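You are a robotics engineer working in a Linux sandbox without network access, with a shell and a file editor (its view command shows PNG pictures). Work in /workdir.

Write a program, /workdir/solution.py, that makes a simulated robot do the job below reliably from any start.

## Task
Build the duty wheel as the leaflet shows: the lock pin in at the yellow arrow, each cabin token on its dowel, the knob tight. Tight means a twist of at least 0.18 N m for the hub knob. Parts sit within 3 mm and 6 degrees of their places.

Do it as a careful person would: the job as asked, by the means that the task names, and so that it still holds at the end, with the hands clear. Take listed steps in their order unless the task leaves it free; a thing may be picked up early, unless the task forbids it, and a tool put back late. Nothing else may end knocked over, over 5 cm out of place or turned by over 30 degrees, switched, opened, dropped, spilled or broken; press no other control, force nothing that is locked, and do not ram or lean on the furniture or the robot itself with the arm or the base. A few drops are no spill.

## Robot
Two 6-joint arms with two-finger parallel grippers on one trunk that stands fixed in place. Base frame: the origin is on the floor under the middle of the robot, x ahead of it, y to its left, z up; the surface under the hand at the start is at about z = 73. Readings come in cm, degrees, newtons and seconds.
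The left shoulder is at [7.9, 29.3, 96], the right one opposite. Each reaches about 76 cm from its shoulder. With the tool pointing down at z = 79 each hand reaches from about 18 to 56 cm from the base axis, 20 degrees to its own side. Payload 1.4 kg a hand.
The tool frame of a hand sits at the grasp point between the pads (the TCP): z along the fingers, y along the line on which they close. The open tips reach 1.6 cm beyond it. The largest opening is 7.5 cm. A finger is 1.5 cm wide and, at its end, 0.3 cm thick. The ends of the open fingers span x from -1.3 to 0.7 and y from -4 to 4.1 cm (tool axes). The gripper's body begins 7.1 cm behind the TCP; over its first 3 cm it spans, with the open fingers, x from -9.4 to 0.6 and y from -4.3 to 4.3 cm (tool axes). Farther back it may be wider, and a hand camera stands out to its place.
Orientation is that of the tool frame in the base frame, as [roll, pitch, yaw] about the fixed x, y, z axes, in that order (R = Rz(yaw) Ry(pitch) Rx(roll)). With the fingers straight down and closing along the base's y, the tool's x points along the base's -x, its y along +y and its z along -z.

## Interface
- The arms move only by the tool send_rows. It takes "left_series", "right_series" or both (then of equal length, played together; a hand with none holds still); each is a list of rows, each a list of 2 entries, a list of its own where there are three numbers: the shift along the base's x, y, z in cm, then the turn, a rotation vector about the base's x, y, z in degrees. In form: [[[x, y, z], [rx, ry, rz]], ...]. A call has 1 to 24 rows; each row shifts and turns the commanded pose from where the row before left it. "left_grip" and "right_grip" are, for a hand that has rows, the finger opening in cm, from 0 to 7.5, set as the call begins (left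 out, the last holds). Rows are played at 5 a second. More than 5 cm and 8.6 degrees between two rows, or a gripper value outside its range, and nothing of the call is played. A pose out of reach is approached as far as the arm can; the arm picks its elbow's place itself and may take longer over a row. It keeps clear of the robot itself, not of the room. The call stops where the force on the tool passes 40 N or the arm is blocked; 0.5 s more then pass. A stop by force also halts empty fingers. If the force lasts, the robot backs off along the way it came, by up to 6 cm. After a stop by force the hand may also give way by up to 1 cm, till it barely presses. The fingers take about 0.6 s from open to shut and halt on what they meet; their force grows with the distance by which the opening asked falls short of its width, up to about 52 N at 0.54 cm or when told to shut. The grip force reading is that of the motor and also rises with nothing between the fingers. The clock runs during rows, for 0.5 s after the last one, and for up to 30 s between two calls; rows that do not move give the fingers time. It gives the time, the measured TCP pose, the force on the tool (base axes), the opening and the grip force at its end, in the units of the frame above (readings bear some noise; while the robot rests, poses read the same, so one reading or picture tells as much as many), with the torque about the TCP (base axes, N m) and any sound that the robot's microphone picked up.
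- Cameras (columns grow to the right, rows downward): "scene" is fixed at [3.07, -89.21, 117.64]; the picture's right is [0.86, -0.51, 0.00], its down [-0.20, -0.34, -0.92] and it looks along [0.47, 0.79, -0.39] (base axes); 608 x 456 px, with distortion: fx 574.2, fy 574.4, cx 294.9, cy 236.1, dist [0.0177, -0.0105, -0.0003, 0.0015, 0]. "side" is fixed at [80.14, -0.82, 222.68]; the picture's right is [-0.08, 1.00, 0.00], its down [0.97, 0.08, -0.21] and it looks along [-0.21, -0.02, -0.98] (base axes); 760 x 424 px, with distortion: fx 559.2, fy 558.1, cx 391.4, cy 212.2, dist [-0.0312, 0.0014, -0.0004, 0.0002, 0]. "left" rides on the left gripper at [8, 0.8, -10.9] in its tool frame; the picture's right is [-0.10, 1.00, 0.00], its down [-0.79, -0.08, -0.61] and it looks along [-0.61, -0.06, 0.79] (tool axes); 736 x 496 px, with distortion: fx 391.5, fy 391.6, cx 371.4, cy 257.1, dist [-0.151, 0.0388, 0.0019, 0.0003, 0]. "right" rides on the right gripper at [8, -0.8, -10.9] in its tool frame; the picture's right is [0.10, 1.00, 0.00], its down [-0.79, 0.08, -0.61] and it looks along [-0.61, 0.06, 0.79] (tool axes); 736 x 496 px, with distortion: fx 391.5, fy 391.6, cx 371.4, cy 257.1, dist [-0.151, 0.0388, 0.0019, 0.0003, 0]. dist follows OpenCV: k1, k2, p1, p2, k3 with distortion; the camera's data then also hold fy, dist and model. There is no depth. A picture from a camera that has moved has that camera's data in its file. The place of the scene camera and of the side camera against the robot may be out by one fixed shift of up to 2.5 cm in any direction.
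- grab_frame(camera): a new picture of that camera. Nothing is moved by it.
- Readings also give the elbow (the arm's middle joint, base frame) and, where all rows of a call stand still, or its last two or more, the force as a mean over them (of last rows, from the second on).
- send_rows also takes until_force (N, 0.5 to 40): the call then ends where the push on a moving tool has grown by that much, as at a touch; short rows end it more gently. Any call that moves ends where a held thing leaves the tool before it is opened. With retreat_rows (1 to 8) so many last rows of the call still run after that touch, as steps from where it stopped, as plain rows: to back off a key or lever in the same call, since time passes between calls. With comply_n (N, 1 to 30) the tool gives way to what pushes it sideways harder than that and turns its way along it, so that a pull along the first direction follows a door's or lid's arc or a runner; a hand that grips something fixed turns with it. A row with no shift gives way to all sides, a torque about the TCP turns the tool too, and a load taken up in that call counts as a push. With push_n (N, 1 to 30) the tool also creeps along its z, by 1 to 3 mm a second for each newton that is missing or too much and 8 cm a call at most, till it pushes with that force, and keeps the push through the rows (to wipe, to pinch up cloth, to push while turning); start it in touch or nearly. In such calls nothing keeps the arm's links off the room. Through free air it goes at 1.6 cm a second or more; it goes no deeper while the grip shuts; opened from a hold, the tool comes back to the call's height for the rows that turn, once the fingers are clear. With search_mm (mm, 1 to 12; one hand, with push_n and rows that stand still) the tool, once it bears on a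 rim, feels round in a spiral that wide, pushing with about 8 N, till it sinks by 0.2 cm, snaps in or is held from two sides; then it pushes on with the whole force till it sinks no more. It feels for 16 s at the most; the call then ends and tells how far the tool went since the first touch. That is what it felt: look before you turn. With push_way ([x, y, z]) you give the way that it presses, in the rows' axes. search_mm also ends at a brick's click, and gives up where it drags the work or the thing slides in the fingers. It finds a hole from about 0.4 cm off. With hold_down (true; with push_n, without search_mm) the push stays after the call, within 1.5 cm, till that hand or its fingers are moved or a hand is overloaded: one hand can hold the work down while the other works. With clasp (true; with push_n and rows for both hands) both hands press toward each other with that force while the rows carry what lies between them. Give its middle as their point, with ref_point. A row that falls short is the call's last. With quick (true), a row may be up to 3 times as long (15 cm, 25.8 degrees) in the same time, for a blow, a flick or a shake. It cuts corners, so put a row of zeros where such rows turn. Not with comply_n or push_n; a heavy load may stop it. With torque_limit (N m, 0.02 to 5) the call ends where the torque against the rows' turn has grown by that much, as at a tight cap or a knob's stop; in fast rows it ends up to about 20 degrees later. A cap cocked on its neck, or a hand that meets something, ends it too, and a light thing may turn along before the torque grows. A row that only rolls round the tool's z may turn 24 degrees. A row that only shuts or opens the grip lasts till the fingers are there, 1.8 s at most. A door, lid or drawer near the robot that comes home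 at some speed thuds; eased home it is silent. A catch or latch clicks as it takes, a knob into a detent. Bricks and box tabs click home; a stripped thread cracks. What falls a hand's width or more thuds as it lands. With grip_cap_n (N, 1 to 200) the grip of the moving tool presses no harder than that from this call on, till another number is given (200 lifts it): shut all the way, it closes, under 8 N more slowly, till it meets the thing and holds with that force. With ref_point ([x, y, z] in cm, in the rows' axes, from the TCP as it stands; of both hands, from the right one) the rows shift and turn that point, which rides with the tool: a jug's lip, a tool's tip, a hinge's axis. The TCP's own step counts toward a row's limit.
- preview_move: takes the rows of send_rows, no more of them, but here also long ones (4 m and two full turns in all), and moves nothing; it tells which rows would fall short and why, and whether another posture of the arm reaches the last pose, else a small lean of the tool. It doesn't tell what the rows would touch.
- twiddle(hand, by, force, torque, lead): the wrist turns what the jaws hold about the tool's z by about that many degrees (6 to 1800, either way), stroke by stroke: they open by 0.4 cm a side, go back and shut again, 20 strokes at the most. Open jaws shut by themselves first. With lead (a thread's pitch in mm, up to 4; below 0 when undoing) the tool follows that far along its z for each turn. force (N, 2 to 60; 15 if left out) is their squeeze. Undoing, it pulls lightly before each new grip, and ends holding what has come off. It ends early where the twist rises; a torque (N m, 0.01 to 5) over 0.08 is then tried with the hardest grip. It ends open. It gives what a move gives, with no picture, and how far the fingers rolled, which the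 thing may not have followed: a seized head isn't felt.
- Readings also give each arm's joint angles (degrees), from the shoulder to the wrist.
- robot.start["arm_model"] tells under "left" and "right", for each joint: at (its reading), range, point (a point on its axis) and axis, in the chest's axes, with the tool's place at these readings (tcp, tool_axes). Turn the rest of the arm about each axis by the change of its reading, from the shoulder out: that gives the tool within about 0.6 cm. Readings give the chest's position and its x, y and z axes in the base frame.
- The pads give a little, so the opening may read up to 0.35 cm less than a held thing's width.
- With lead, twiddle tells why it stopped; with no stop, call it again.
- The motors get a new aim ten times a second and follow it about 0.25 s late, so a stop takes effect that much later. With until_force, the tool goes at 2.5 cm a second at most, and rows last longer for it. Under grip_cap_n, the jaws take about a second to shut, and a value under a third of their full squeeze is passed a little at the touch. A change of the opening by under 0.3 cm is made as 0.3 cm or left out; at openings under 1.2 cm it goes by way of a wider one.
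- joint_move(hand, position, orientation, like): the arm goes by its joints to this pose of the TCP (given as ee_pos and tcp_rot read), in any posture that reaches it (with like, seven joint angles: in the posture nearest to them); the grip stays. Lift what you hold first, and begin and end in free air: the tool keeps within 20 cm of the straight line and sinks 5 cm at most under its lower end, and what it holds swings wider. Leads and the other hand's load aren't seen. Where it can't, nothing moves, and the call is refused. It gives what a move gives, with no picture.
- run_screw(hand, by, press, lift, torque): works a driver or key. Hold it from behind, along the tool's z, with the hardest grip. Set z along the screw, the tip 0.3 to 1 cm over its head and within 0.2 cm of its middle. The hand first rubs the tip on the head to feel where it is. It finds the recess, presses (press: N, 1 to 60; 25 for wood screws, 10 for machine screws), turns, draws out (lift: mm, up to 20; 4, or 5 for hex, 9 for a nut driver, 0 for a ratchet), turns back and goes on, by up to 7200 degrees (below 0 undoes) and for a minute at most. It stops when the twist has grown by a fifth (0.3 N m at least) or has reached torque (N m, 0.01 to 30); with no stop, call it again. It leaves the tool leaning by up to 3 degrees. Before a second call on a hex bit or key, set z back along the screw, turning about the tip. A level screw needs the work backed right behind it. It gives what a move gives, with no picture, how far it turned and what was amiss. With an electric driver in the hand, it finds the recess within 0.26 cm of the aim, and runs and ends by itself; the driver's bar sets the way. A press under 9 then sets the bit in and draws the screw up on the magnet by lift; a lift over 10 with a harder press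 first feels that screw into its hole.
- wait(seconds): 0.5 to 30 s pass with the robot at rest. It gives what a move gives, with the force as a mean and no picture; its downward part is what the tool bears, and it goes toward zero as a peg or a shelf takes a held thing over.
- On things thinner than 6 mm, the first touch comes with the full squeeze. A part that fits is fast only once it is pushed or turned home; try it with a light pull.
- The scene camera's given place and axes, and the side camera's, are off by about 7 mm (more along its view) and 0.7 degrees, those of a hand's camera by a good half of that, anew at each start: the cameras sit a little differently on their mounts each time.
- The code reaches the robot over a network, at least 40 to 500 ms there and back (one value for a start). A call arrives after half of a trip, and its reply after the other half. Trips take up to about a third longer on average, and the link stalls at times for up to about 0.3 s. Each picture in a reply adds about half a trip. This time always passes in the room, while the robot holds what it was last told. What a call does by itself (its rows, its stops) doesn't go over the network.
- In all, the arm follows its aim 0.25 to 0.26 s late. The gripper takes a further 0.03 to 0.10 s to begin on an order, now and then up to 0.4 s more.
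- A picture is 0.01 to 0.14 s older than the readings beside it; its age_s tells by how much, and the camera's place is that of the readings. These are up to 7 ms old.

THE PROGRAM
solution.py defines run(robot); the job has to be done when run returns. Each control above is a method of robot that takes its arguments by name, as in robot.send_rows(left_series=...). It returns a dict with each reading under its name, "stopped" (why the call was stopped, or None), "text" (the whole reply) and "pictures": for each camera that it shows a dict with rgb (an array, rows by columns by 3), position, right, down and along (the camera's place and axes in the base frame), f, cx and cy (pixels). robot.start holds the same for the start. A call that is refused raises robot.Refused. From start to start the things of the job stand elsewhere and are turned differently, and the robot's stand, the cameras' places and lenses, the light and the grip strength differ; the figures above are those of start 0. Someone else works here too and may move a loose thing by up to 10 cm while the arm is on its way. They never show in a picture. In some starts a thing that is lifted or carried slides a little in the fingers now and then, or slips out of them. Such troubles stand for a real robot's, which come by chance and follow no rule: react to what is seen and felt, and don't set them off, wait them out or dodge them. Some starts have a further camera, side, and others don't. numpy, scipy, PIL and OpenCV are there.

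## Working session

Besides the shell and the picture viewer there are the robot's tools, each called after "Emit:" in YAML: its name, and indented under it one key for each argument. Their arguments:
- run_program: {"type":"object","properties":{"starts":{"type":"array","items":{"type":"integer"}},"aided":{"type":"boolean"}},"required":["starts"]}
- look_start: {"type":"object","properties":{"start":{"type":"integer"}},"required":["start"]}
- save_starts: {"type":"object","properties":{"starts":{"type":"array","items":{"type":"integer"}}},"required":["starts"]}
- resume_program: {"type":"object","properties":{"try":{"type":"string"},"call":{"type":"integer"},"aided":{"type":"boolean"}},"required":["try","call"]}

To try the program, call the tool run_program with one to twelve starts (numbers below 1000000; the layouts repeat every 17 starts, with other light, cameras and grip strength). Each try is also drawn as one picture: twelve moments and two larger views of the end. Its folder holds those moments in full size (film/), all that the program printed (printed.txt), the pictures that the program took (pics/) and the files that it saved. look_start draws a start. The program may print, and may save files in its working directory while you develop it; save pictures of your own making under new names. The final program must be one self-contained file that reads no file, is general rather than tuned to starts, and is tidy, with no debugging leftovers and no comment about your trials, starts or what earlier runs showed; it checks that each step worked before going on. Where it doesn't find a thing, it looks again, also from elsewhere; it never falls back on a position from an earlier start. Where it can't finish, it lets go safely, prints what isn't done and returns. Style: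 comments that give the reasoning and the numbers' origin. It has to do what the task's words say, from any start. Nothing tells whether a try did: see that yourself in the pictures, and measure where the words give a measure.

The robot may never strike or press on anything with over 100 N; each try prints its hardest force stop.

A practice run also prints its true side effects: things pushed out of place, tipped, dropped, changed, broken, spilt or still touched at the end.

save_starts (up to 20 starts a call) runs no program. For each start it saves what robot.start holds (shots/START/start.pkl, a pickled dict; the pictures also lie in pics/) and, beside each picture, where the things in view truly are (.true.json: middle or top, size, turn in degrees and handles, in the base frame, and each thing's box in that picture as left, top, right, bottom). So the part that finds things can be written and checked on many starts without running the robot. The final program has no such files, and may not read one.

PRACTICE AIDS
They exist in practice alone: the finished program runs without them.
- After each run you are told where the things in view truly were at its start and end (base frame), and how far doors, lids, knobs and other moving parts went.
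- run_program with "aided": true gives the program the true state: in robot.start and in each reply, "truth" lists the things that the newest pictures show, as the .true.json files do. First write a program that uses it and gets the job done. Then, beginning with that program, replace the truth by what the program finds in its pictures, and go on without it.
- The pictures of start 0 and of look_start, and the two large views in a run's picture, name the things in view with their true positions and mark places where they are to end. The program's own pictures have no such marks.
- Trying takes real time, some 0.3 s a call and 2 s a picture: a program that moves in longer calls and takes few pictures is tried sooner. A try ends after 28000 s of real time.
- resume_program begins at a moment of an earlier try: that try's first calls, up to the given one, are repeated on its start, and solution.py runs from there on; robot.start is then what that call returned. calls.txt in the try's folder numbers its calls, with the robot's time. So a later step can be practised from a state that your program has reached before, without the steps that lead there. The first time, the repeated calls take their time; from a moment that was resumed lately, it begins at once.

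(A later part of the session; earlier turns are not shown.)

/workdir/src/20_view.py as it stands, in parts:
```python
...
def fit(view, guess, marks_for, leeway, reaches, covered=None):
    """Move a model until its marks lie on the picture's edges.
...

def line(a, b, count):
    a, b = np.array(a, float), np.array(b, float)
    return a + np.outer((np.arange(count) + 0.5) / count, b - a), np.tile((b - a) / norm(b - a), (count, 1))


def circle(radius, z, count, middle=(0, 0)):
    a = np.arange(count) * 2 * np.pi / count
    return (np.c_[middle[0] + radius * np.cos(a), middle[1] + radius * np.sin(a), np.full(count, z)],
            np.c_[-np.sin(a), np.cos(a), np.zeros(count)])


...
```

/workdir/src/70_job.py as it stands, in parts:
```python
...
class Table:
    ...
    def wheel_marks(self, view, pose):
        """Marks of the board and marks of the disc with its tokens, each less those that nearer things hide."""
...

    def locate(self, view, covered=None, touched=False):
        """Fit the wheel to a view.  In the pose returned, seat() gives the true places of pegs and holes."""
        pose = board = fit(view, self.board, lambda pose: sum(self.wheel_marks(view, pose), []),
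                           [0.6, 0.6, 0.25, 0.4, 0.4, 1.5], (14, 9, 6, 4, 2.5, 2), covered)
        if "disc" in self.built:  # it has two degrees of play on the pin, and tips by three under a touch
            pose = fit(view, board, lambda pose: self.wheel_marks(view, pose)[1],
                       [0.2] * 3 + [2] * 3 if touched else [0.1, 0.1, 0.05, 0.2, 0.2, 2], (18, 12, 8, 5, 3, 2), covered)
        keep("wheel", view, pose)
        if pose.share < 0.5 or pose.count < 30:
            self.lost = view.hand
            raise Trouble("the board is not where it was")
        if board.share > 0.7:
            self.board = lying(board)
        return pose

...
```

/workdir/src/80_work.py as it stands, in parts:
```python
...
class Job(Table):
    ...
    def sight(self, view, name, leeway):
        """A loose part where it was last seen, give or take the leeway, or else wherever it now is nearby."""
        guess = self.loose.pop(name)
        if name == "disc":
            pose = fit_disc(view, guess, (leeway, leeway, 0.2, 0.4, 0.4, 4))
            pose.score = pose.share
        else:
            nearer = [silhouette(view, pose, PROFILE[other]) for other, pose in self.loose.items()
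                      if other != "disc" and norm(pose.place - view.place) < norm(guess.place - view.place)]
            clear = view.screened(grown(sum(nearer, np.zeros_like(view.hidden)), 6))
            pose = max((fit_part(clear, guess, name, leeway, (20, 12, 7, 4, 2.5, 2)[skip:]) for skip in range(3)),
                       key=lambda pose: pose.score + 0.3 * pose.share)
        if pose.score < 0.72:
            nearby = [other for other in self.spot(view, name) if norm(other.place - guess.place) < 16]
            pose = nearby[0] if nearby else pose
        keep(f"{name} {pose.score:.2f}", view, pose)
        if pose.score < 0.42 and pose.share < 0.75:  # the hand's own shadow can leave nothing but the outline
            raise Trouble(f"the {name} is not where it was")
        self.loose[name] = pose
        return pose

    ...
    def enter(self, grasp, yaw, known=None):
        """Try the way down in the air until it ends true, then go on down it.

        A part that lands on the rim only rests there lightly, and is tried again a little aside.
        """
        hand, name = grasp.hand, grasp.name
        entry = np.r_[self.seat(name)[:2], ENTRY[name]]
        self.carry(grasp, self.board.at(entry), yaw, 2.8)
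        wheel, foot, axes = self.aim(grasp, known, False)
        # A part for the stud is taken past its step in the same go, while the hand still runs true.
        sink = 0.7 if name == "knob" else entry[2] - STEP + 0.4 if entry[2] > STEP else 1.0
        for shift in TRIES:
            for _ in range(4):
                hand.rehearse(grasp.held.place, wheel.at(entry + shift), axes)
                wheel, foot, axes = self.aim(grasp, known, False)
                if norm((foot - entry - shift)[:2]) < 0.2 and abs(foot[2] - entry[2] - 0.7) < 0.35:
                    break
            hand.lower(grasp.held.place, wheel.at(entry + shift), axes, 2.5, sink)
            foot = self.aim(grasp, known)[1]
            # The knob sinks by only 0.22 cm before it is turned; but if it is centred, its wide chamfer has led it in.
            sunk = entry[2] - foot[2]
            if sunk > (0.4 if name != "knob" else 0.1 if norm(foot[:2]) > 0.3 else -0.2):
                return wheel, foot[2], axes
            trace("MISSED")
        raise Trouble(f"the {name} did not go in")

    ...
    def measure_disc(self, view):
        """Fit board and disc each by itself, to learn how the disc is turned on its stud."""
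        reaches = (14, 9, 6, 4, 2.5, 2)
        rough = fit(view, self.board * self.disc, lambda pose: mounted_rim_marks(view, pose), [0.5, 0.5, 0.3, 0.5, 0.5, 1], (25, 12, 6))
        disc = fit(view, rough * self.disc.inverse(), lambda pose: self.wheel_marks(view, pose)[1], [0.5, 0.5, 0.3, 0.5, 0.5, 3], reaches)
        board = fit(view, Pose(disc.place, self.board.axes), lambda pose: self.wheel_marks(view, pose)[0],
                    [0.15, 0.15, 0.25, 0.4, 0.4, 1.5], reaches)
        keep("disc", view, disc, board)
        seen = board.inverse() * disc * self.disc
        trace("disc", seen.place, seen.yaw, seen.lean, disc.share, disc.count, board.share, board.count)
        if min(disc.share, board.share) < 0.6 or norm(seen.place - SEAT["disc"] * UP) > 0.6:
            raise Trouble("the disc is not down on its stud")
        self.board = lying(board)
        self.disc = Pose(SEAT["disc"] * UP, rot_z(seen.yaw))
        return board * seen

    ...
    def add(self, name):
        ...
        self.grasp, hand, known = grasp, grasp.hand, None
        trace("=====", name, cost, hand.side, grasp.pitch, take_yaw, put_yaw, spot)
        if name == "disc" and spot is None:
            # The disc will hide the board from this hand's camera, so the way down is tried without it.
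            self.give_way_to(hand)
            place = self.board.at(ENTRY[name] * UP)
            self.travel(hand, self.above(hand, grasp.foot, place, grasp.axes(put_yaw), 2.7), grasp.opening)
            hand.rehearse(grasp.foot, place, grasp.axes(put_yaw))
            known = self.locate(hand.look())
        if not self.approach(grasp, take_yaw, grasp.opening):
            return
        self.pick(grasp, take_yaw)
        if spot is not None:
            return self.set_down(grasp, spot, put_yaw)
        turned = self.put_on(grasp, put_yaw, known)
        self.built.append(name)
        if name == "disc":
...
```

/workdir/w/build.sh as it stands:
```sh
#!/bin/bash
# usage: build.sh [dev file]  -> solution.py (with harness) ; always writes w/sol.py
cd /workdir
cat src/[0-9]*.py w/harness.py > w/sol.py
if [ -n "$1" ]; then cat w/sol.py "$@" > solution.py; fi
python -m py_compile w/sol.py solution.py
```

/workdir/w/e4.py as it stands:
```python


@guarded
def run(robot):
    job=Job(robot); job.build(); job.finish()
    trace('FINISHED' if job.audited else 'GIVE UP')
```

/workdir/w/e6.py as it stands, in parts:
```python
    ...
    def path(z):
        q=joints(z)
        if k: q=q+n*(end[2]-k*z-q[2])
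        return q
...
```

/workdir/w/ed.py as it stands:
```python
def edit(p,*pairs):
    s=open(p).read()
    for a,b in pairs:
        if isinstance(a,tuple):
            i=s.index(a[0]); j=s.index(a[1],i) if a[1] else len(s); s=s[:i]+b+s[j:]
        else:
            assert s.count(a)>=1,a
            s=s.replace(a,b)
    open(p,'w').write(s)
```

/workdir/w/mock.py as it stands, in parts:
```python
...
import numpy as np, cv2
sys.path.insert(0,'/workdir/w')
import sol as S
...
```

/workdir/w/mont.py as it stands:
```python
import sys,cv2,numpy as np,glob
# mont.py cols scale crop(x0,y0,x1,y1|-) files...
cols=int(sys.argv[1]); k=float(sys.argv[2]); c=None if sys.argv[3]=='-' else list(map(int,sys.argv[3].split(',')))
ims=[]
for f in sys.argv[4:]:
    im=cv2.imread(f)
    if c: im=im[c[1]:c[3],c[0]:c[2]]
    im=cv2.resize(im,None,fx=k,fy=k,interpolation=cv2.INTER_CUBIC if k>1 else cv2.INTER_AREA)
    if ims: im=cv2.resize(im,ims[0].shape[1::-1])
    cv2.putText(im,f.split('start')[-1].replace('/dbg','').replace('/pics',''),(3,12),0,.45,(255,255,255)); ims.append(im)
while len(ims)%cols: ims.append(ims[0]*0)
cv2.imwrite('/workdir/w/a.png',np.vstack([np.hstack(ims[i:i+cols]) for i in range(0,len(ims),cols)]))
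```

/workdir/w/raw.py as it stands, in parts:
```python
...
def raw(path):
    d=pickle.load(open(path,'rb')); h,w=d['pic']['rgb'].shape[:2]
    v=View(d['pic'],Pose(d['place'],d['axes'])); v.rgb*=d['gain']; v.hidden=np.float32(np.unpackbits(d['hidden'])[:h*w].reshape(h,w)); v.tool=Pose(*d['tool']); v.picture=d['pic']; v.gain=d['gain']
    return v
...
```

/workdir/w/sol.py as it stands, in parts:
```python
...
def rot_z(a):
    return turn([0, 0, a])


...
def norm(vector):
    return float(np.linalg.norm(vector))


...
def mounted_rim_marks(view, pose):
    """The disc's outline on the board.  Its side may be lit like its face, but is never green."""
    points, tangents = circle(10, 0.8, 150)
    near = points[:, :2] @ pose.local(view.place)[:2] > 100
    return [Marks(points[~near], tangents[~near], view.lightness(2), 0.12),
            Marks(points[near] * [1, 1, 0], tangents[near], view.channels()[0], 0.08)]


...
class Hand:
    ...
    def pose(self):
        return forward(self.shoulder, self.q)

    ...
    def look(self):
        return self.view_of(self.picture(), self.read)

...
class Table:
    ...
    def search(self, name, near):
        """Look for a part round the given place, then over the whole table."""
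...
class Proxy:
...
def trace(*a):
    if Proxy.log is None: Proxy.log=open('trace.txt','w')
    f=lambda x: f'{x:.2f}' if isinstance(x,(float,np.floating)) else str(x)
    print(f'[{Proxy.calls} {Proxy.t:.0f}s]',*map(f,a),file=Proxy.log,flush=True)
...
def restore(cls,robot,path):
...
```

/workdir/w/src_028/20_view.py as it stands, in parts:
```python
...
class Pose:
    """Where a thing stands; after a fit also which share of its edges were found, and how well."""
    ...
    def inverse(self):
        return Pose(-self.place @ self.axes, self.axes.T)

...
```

```bash
cd /workdir && cat > /tmp/t8.py <<'E'
import glob,re
for f in sorted(glob.glob('runs/03[16]*/trace.txt')+glob.glob('runs/04*/trace.txt')):
    L=open(f).read().split('\n'); last=None
    for i,l in enumerate(L):
        if '=====' in l: name=l.split('=====')[1].split()[0]
        m=re.search(r'wheel \[.*?\] (\S+) (\S+) (\S+)',l)
        if m and float(m.group(2))<.76 and m.group(0)!=last: print(f[5:-10],l.split()[0][1:],name,m.group(0)); last=m.group(0)
E
python /tmp/t8.py
```

```text
031_start56 164 pin wheel [51.85  7.65 74.23] 0.55 0.67 181
031_start59 139 pin wheel [50.47 -2.08 74.12] 0.56 0.73 163
031_start66 359 orange wheel [ 51.05 -11.49  73.97] 0.88 0.75 344
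031_start66 361 orange wheel [ 51.08 -11.5   73.95] 0.84 0.67 302
031_start66 363 orange wheel [ 51.09 -11.46  73.98] 1.80 0.65 258
031_start66 365 orange wheel [ 51.09 -11.49  74.  ] 0.80 0.75 337
031_start66 367 orange wheel [ 51.07 -11.47  73.95] 0.82 0.73 230
036_start68 94 spacer wheel [58.46 -7.96 74.17] 0.43 0.74 124
036_start68 198 yellow wheel [58.17 -7.69 74.15] 0.69 0.72 174
036_start68 215 red wheel [58.46 -7.85 74.24] 0.32 0.68 205
036_start68 217 red wheel [58.47 -7.84 74.19] 0.36 0.66 195
036_start68 219 red wheel [58.44 -7.85 74.19] 0.37 0.65 174
036_start68 221 red wheel [58.43 -7.87 74.18] 0.40 0.69 176
036_start69 82 spacer wheel [52.71  2.45 74.15] 0.96 0.65 93
036_start69 212 yellow wheel [52.64  2.66 74.32] 0.34 0.73 231
036_start69 214 yellow wheel [52.66  2.66 74.3 ] 0.35 0.72 227
036_start69 216 yellow wheel [52.69  2.65 74.31] 0.40 0.64 186
036_start69 232 red wheel [52.81  2.64 74.43] 0.12 0.75 193
036_start73 153 pin wheel [51.78  7.66 74.15] 0.58 0.65 175
036_start78 149 pin wheel [52.26  4.33 74.27] 0.44 0.71 204
036_start78 151 pin wheel [52.31  4.29 74.27] 1.44 0.71 202
036_start79 124 pin wheel [57.25 -5.68 74.31] 0.60 0.72 177
036_start79 126 pin wheel [57.25 -5.73 74.32] 0.80 0.64 176
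036_start79 128 pin wheel [57.44 -5.9  74.29] 1.13 0.54 130
036_start79 154 blue wheel [57.67 -6.12 74.21] 0.34 0.73 181
036_start79 156 blue wheel [57.5  -5.84 74.19] 0.42 0.73 175
036_start79 158 blue wheel [57.5  -5.83 74.18] 0.41 0.75 199
036_start79 160 blue wheel [57.47 -5.87 74.19] 0.42 0.74 195
036_start79 162 blue wheel [57.48 -5.83 74.15] 0.61 0.68 173
036_start79 182 yellow wheel [57.53 -5.85 74.07] 0.48 0.70 169
036_start79 275 orange wheel [57.6  -6.05 74.02] 0.77 0.69 315
036_start81 134 pin wheel [51.5  -5.11 74.34] 0.64 0.69 168
036_start81 136 pin wheel [51.58 -5.24 74.3 ] 0.92 0.69 147
036_start81 175 yellow wheel [51.73 -5.48 74.28] 0.66 0.73 244
036_start81 177 yellow wheel [51.71 -5.49 74.29] 0.65 0.73 243
036_start81 179 yellow wheel [51.71 -5.49 74.26] 0.58 0.72 228
036_start81 181 yellow wheel [51.7  -5.55 74.26] 0.63 0.72 202
036_start82 188 yellow wheel [52.58 -6.12 74.22] 0.51 0.70 193
040_start85 161 pin wheel [58.3  -7.81 74.29] 1.42 0.73 223
040_start85 220 red wheel [58.45 -7.84 74.24] 0.30 0.75 199
040_start88 153 blue wheel [52.7   3.6  74.24] 0.34 0.74 160
040_start90 144 pin wheel [51.73  7.59 74.15] 0.87 0.67 147
040_start92 121 spacer wheel [54.17  4.52 74.23] 0.10 0.73 138
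040_start92 139 disc wheel [53.16  4.94 74.83] 3.18 0.58 127
040_start92 233 disc wheel [53.49  4.46 74.79] 2.20 0.57 108
040_start92 332 disc wheel [52.99  5.05 74.67] 2.90 0.64 124
040_start93 73 spacer wheel [50.18 -1.88 74.6 ] 1.52 0.62 104
040_start93 231 yellow wheel [50.48 -2.48 74.25] 0.49 0.75 237
040_start93 235 yellow wheel [50.51 -2.55 74.24] 0.33 0.73 215
040_start94 171 yellow wheel [52.35 -1.44 74.28] 0.54 0.71 239
040_start94 173 yellow wheel [52.33 -1.44 74.28] 0.57 0.74 256
040_start94 175 yellow wheel [52.37 -1.4  74.28] 2.10 0.67 206
040_start94 177 yellow wheel [52.36 -1.35 74.28] 0.59 0.74 256
040_start94 179 yellow wheel [52.38 -1.37 74.26] 0.58 0.60 176
040_start96 136 pin wheel [57.2  -5.79 74.26] 0.62 0.73 194
040_start96 138 pin wheel [57.19 -5.9  74.26] 1.15 0.61 145
040_start96 267 orange wheel [57.59 -6.07 73.99] 0.57 0.75 296
040_start98 132 pin wheel [51.56 -5.17 74.35] 1.53 0.62 166
040_start98 179 yellow wheel [51.7  -5.43 74.3 ] 0.46 0.74 223
040_start98 181 yellow wheel [51.66 -5.5  74.28] 0.45 0.74 200
```

```bash
cd /workdir && cat > /tmp/e1.py <<'E'
import sys; sys.path.insert(0,'/workdir/w')
from ed import edit
edit('src/80_work.py',
('''            # The knob sinks by only 0.22 cm before it is turned; but if it is centred, its wide chamfer has led it in.
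            sunk = entry[2] - foot[2]
            if sunk > (0.4 if name != "knob" else 0.1 if norm(foot[:2]) > 0.3 else -0.2):
''','''            # The knob sinks by only 0.23 cm before it is turned, so it also has to be seen centred.
            sunk = entry[2] - foot[2]
            if sunk > 0.4 or name == "knob" and sunk > 0.12 and norm(foot[:2]) < 0.35:
'''),
('''        reaches = (14, 9, 6, 4, 2.5, 2)
        rough = fit(view, self.board * self.disc, lambda pose: mounted_rim_marks(view, pose), [0.5, 0.5, 0.3, 0.5, 0.5, 1], (25, 12, 6))
        disc = fit(view, rough * self.disc.inverse(), lambda pose: self.wheel_marks(view, pose)[1], [0.5, 0.5, 0.3, 0.5, 0.5, 3], reaches)
        board = fit(view, Pose(disc.place, self.board.axes), lambda pose: self.wheel_marks(view, pose)[0],
                    [0.15, 0.15, 0.25, 0.4, 0.4, 1.5], reaches)
''','''        rough = fit(view, self.board * self.disc, lambda pose: mounted_rim_marks(view, pose),
                    [0.5, 0.5, 0.3, 0.5, 0.5, 1], (25, 12, 6))
        disc = fit_near(view, rough * self.disc.inverse(), lambda pose: self.wheel_marks(view, pose)[1],
                        [0.5, 0.5, 0.3, 0.5, 0.5, 3])
        board = fit_near(view, Pose(disc.place, self.board.axes), lambda pose: self.wheel_marks(view, pose)[0],
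                         [0.15, 0.15, 0.25, 0.4, 0.4, 1.5])
'''),
('''known = self.locate(hand.look())''','''known = self.locate(hand.look(), least=0.75)'''))
edit('src/70_job.py',
('''    def locate(self, view, covered=None, touched=False):''','''    def locate(self, view, covered=None, touched=False, least=0.5):'''),
('''        pose = board = fit(view, self.board, lambda pose: sum(self.wheel_marks(view, pose), []),
                           [0.6, 0.6, 0.25, 0.4, 0.4, 1.5], (14, 9, 6, 4, 2.5, 2), covered)
''','''        pose = board = fit_near(view, self.board, lambda pose: sum(self.wheel_marks(view, pose), []),
                                [0.6, 0.6, 0.25, 0.4, 0.4, 1.5], covered)
'''),
('''pose.share < 0.5 or pose.count < 30''','''pose.share < least or pose.count < 30'''))
edit('src/20_view.py',
('''def line(a, b, count):''','''def fit_near(view, guess, marks_for, leeway, covered=None):
    """Fit from a guess that is good to some millimetres.

    A wide search can catch a stronger edge nearby, such as the leaflet's behind the board's, so a narrow one is made too.
    """
    fits = [fit(view, guess, marks_for, leeway, (14, 9, 6, 4, 2.5, 2)[skip:], covered) for skip in (0, 2)]
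    return max(fits, key=lambda pose: pose.count)


def line(a, b, count):'''))
E
python /tmp/e1.py; bash w/build.sh w/e4.py; cat > /tmp/t4.py <<'E'
import sys,glob,pickle,re; sys.path.insert(0,'/workdir/w')
from raw import *
for st,f in (('put_disc1','0129'),('put_disc2','0223'),('put_disc3',None)):
    j=restore(Job,None,f'runs/040_start92/state_{st}.pkl')
    f=f or min(x[-8:-4] for x in glob.glob('runs/040_start92/dbg/*.pkl') if int(x[-8:-4])>Proxy.calls)
    v=raw(f'runs/040_start92/dbg/{f}.pkl'); v.hand=j.hands[1]; p=j.locate(v,least=.75); print(f,p.place,p.yaw,p.lean,p.share,p.count)
E
python /tmp/t4.py; grep -E "CHECKPOINT|TROUBLE|disc \[" runs/040_start92/trace.txt | sed -n 4,18p; python w/mock.py 3
```

```text
0129 [53.89  5.06 74.23] -1.474858509546585 0.2859602323974676 0.9867256637168141 223
0223 [53.89  5.   74.23] -1.5278865592799387 0.3605468457822805 0.99 198
[105 217s] CHECKPOINT put_spacer1
[125 266s] CHECKPOINT put_disc1
[211 429s] TROUBLE the disc does not go home
[220 448s] CHECKPOINT put_disc2
[309 609s] TROUBLE the disc does not go home
[318 628s] CHECKPOINT put_disc3
[392 767s] TROUBLE the disc does not go home
[402 787s] CHECKPOINT put_disc4
[430 844s] disc [0.07 0.02 0.9 ] 31.38 0.17 0.91 229 0.99 109
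[430 844s] CHECKPOINT turn_arrow1
[432 847s] disc [-0.01 -0.06  0.91] 31.58 0.14 0.92 217 1.00 133
[441 867s] disc [-0.04 -0.03  0.91] 1.50 0.10 0.94 230 1.00 121
[450 885s] disc [-0.06 -0.05  0.9 ] 0.28 0.18 0.96 227 1.00 122
[450 885s] CHECKPOINT put_pin1
[473 931s] CHECKPOINT put_blue1
The knob was tightened to a reading of 0.45 N m.
The duty wheel is built.
3 t=786 not placed: [] events {'knob tight': 6} real 61sTraceback (most recent call last):
  File "/tmp/t4.py", line 6, in <module>
    v=raw(f'runs/040_start92/dbg/{f}.pkl'); v.hand=j.hands[1]; p=j.locate(v,least=.75); print(f,p.place,p.yaw,p.lean,p.share,p.count)
                                                                 ~~~~~~~~^^^^^^^^^^^^^
  File "/workdir/w/sol.py", line 1346, in locate
    raise Trouble("the board is not where it was")
sol.Trouble: the board is not where it was
```

```bash
cd /workdir && cat > /tmp/e1.py <<'E'
import sys; sys.path.insert(0,'/workdir/w')
from ed import edit
edit('src/20_view.py',
(('''def fit_near(view''','''def line(a, b, count):'''),'''def fit_near(view, guess, marks_for, leeway, covered=None):
    """Fit from a guess that is good to some millimetres.

    A wide search can catch a stronger edge nearby, such as the leaflet's behind the board's.
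    So where it fits badly, narrow ones are made from the guess and from all round it.
    """
    best = fit(view, guess, marks_for, leeway, (14, 9, 6, 4, 2.5, 2), covered)
    for shift in [0, *circle(0.8 * leeway[0], 0, 6)[0]]:
        if best.share > 0.85:
            break
        other = fit(view, Pose(guess.place + shift, guess.axes), marks_for, leeway, (6, 4, 2.5, 2), covered)
        best = other if other.count > 1.05 * best.count else best
    return best


'''))
E
python /tmp/e1.py; bash w/build.sh w/e4.py; grep -n "def line" src/20_view.py; python /tmp/t4.py
cat > /tmp/t9.py <<'E'
import sys,glob,pickle,re; sys.path.insert(0,'/workdir/w')
from raw import *
# robustness of locate against a prior that is off, on the views taken with an empty hand
rng=np.random.default_rng(0); res=[]
for d in sorted(glob.glob('runs/040_start*')):
    for st in ('put_disc1','turn_arrow1','tighten_knob1'):
        try: j=restore(Job,None,f'{d}/state_{st}.pkl')
        except Exception: continue
        f=min(x[-8:-4] for x in glob.glob(d+'/dbg/*.pkl') if int(x[-8:-4])>Proxy.calls); v=raw(f'{d}/dbg/{f}.pkl'); v.hand=j.hands[1]
        try: ref=j.locate(v)
        except Trouble: print(d,st,'none'); continue
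        b=j.board; bad=0; t=time.time()
        for k in range(6):
            j.board=Pose(b.place+rot_z(60*k+20)@[.8,0,0],rot_z(rng.normal(0,1))@b.axes)
            try: p=j.locate(v); e=norm(p.place-ref.place)
            except Trouble: e=-1
            res.append(e); bad+=not 0<=e<.1
            if not 0<=e<.1: print('   ',d,st,k,round(e,2),round(p.share,2),round(ref.share,2))
print(len(res),np.median(res),(time.time()-t)/6)
E
python /tmp/t9.py
```

```text
225:def line(a, b, count):
0129 [53.89  5.06 74.23] -1.474858509546585 0.2859602323974676 0.9867256637168141 223
0223 [53.89  5.   74.23] -1.5278865592799387 0.3605468457822805 0.99 198
0321 [53.85  5.   74.17] -1.4032593973199852 0.5052446434244626 0.9948717948717949 194
210 0.00019355981487032372 0.373427947362264
```

```bash
cd /workdir && sed -n 107,120p runs/040_start93/trace.txt | cut -c1-150; python w/mont.py 3 0.8 - runs/040_start93/dbg/{0211,0213,0215}.jpg; ls runs/040_start93/dbg/021*jpg
```

```text
[208 483s] CHECKPOINT put_yellow1
[208 483s] ===== yellow 1.41 left 30 -14.29 -42.09 None
[211 492s] far [47.11 19.58 72.51] 0.98
[213 497s] near [47.25 19.81 72.44] 0.49 miss [0.25 0.27 0.01] J3 121
[215 501s] TROUBLE the yellow is not where it was
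[217 506s] CHECKPOINT put_yellow2
[219 509s] ===== yellow 1.41 left 30 -14.64 -42.09 None
[221 513s] far [47.22 19.95 72.69] 1.00
[223 518s] near [47.23 19.84 72.43] 0.48 miss [ 0.02 -0.1  -0.3 ] J3 121
[225 522s] near [47.27 19.83 72.47] 0.27 miss [ 0.07 -0.1   0.13] J3 122
[226 524s] grip 4.08 41.20
[229 532s]   held [-0.17  0.01 -0.09] up [-0.38  1.  ] 0.99 91
[229 532s]   at [0.1  0.1  4.05] lean 0.05 wheel [50.42 -2.57 74.29] 0.51 0.86 257 F [-1.3, 1.7, 1.1] J3 56
[231 536s]   held [-0.17  0.01 -0.09] up [-0.38  1.  ] 1.00 92
runs/040_start93/dbg/0211.jpg
runs/040_start93/dbg/0213.jpg
runs/040_start93/dbg/0215.jpg
runs/040_start93/dbg/0219.jpg
```

View /workdir/w/a.png

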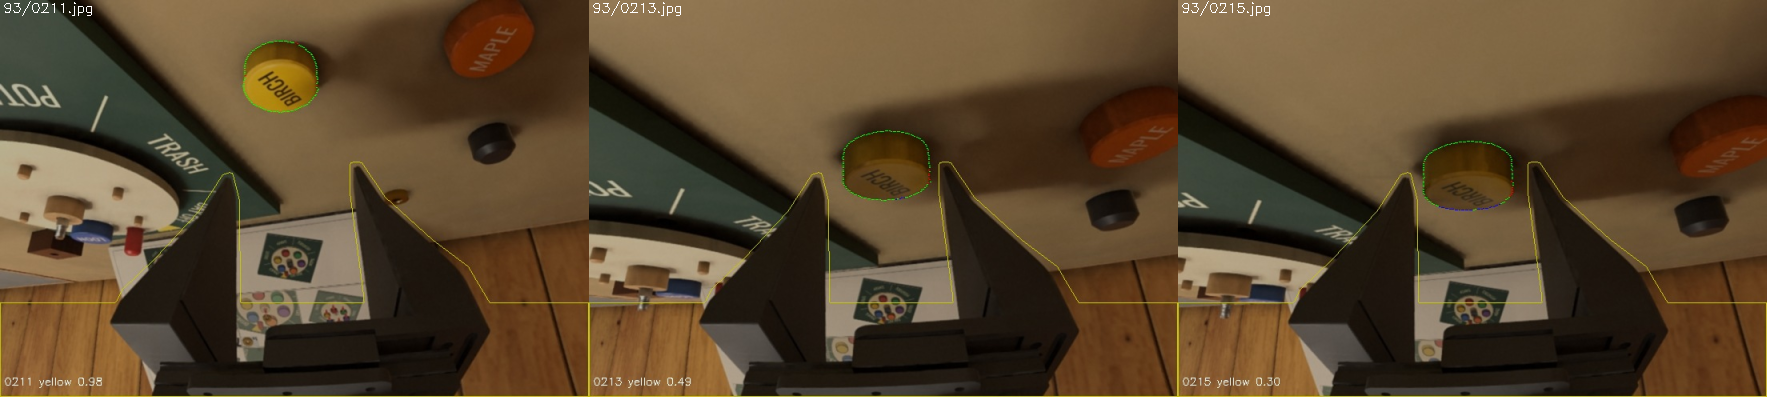

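```bash
cd /workdir && sed -i 's/if pose.score < 0.42 and pose.share < 0.75:/if pose.score < 0.42 and pose.share < 0.6:/' src/80_work.py && bash w/build.sh w/e4.py && du -sh runs && df -h /workdir | tail -1
```

```text
12G	runs
/dev/vda        252G   15G   67G  19% /
```

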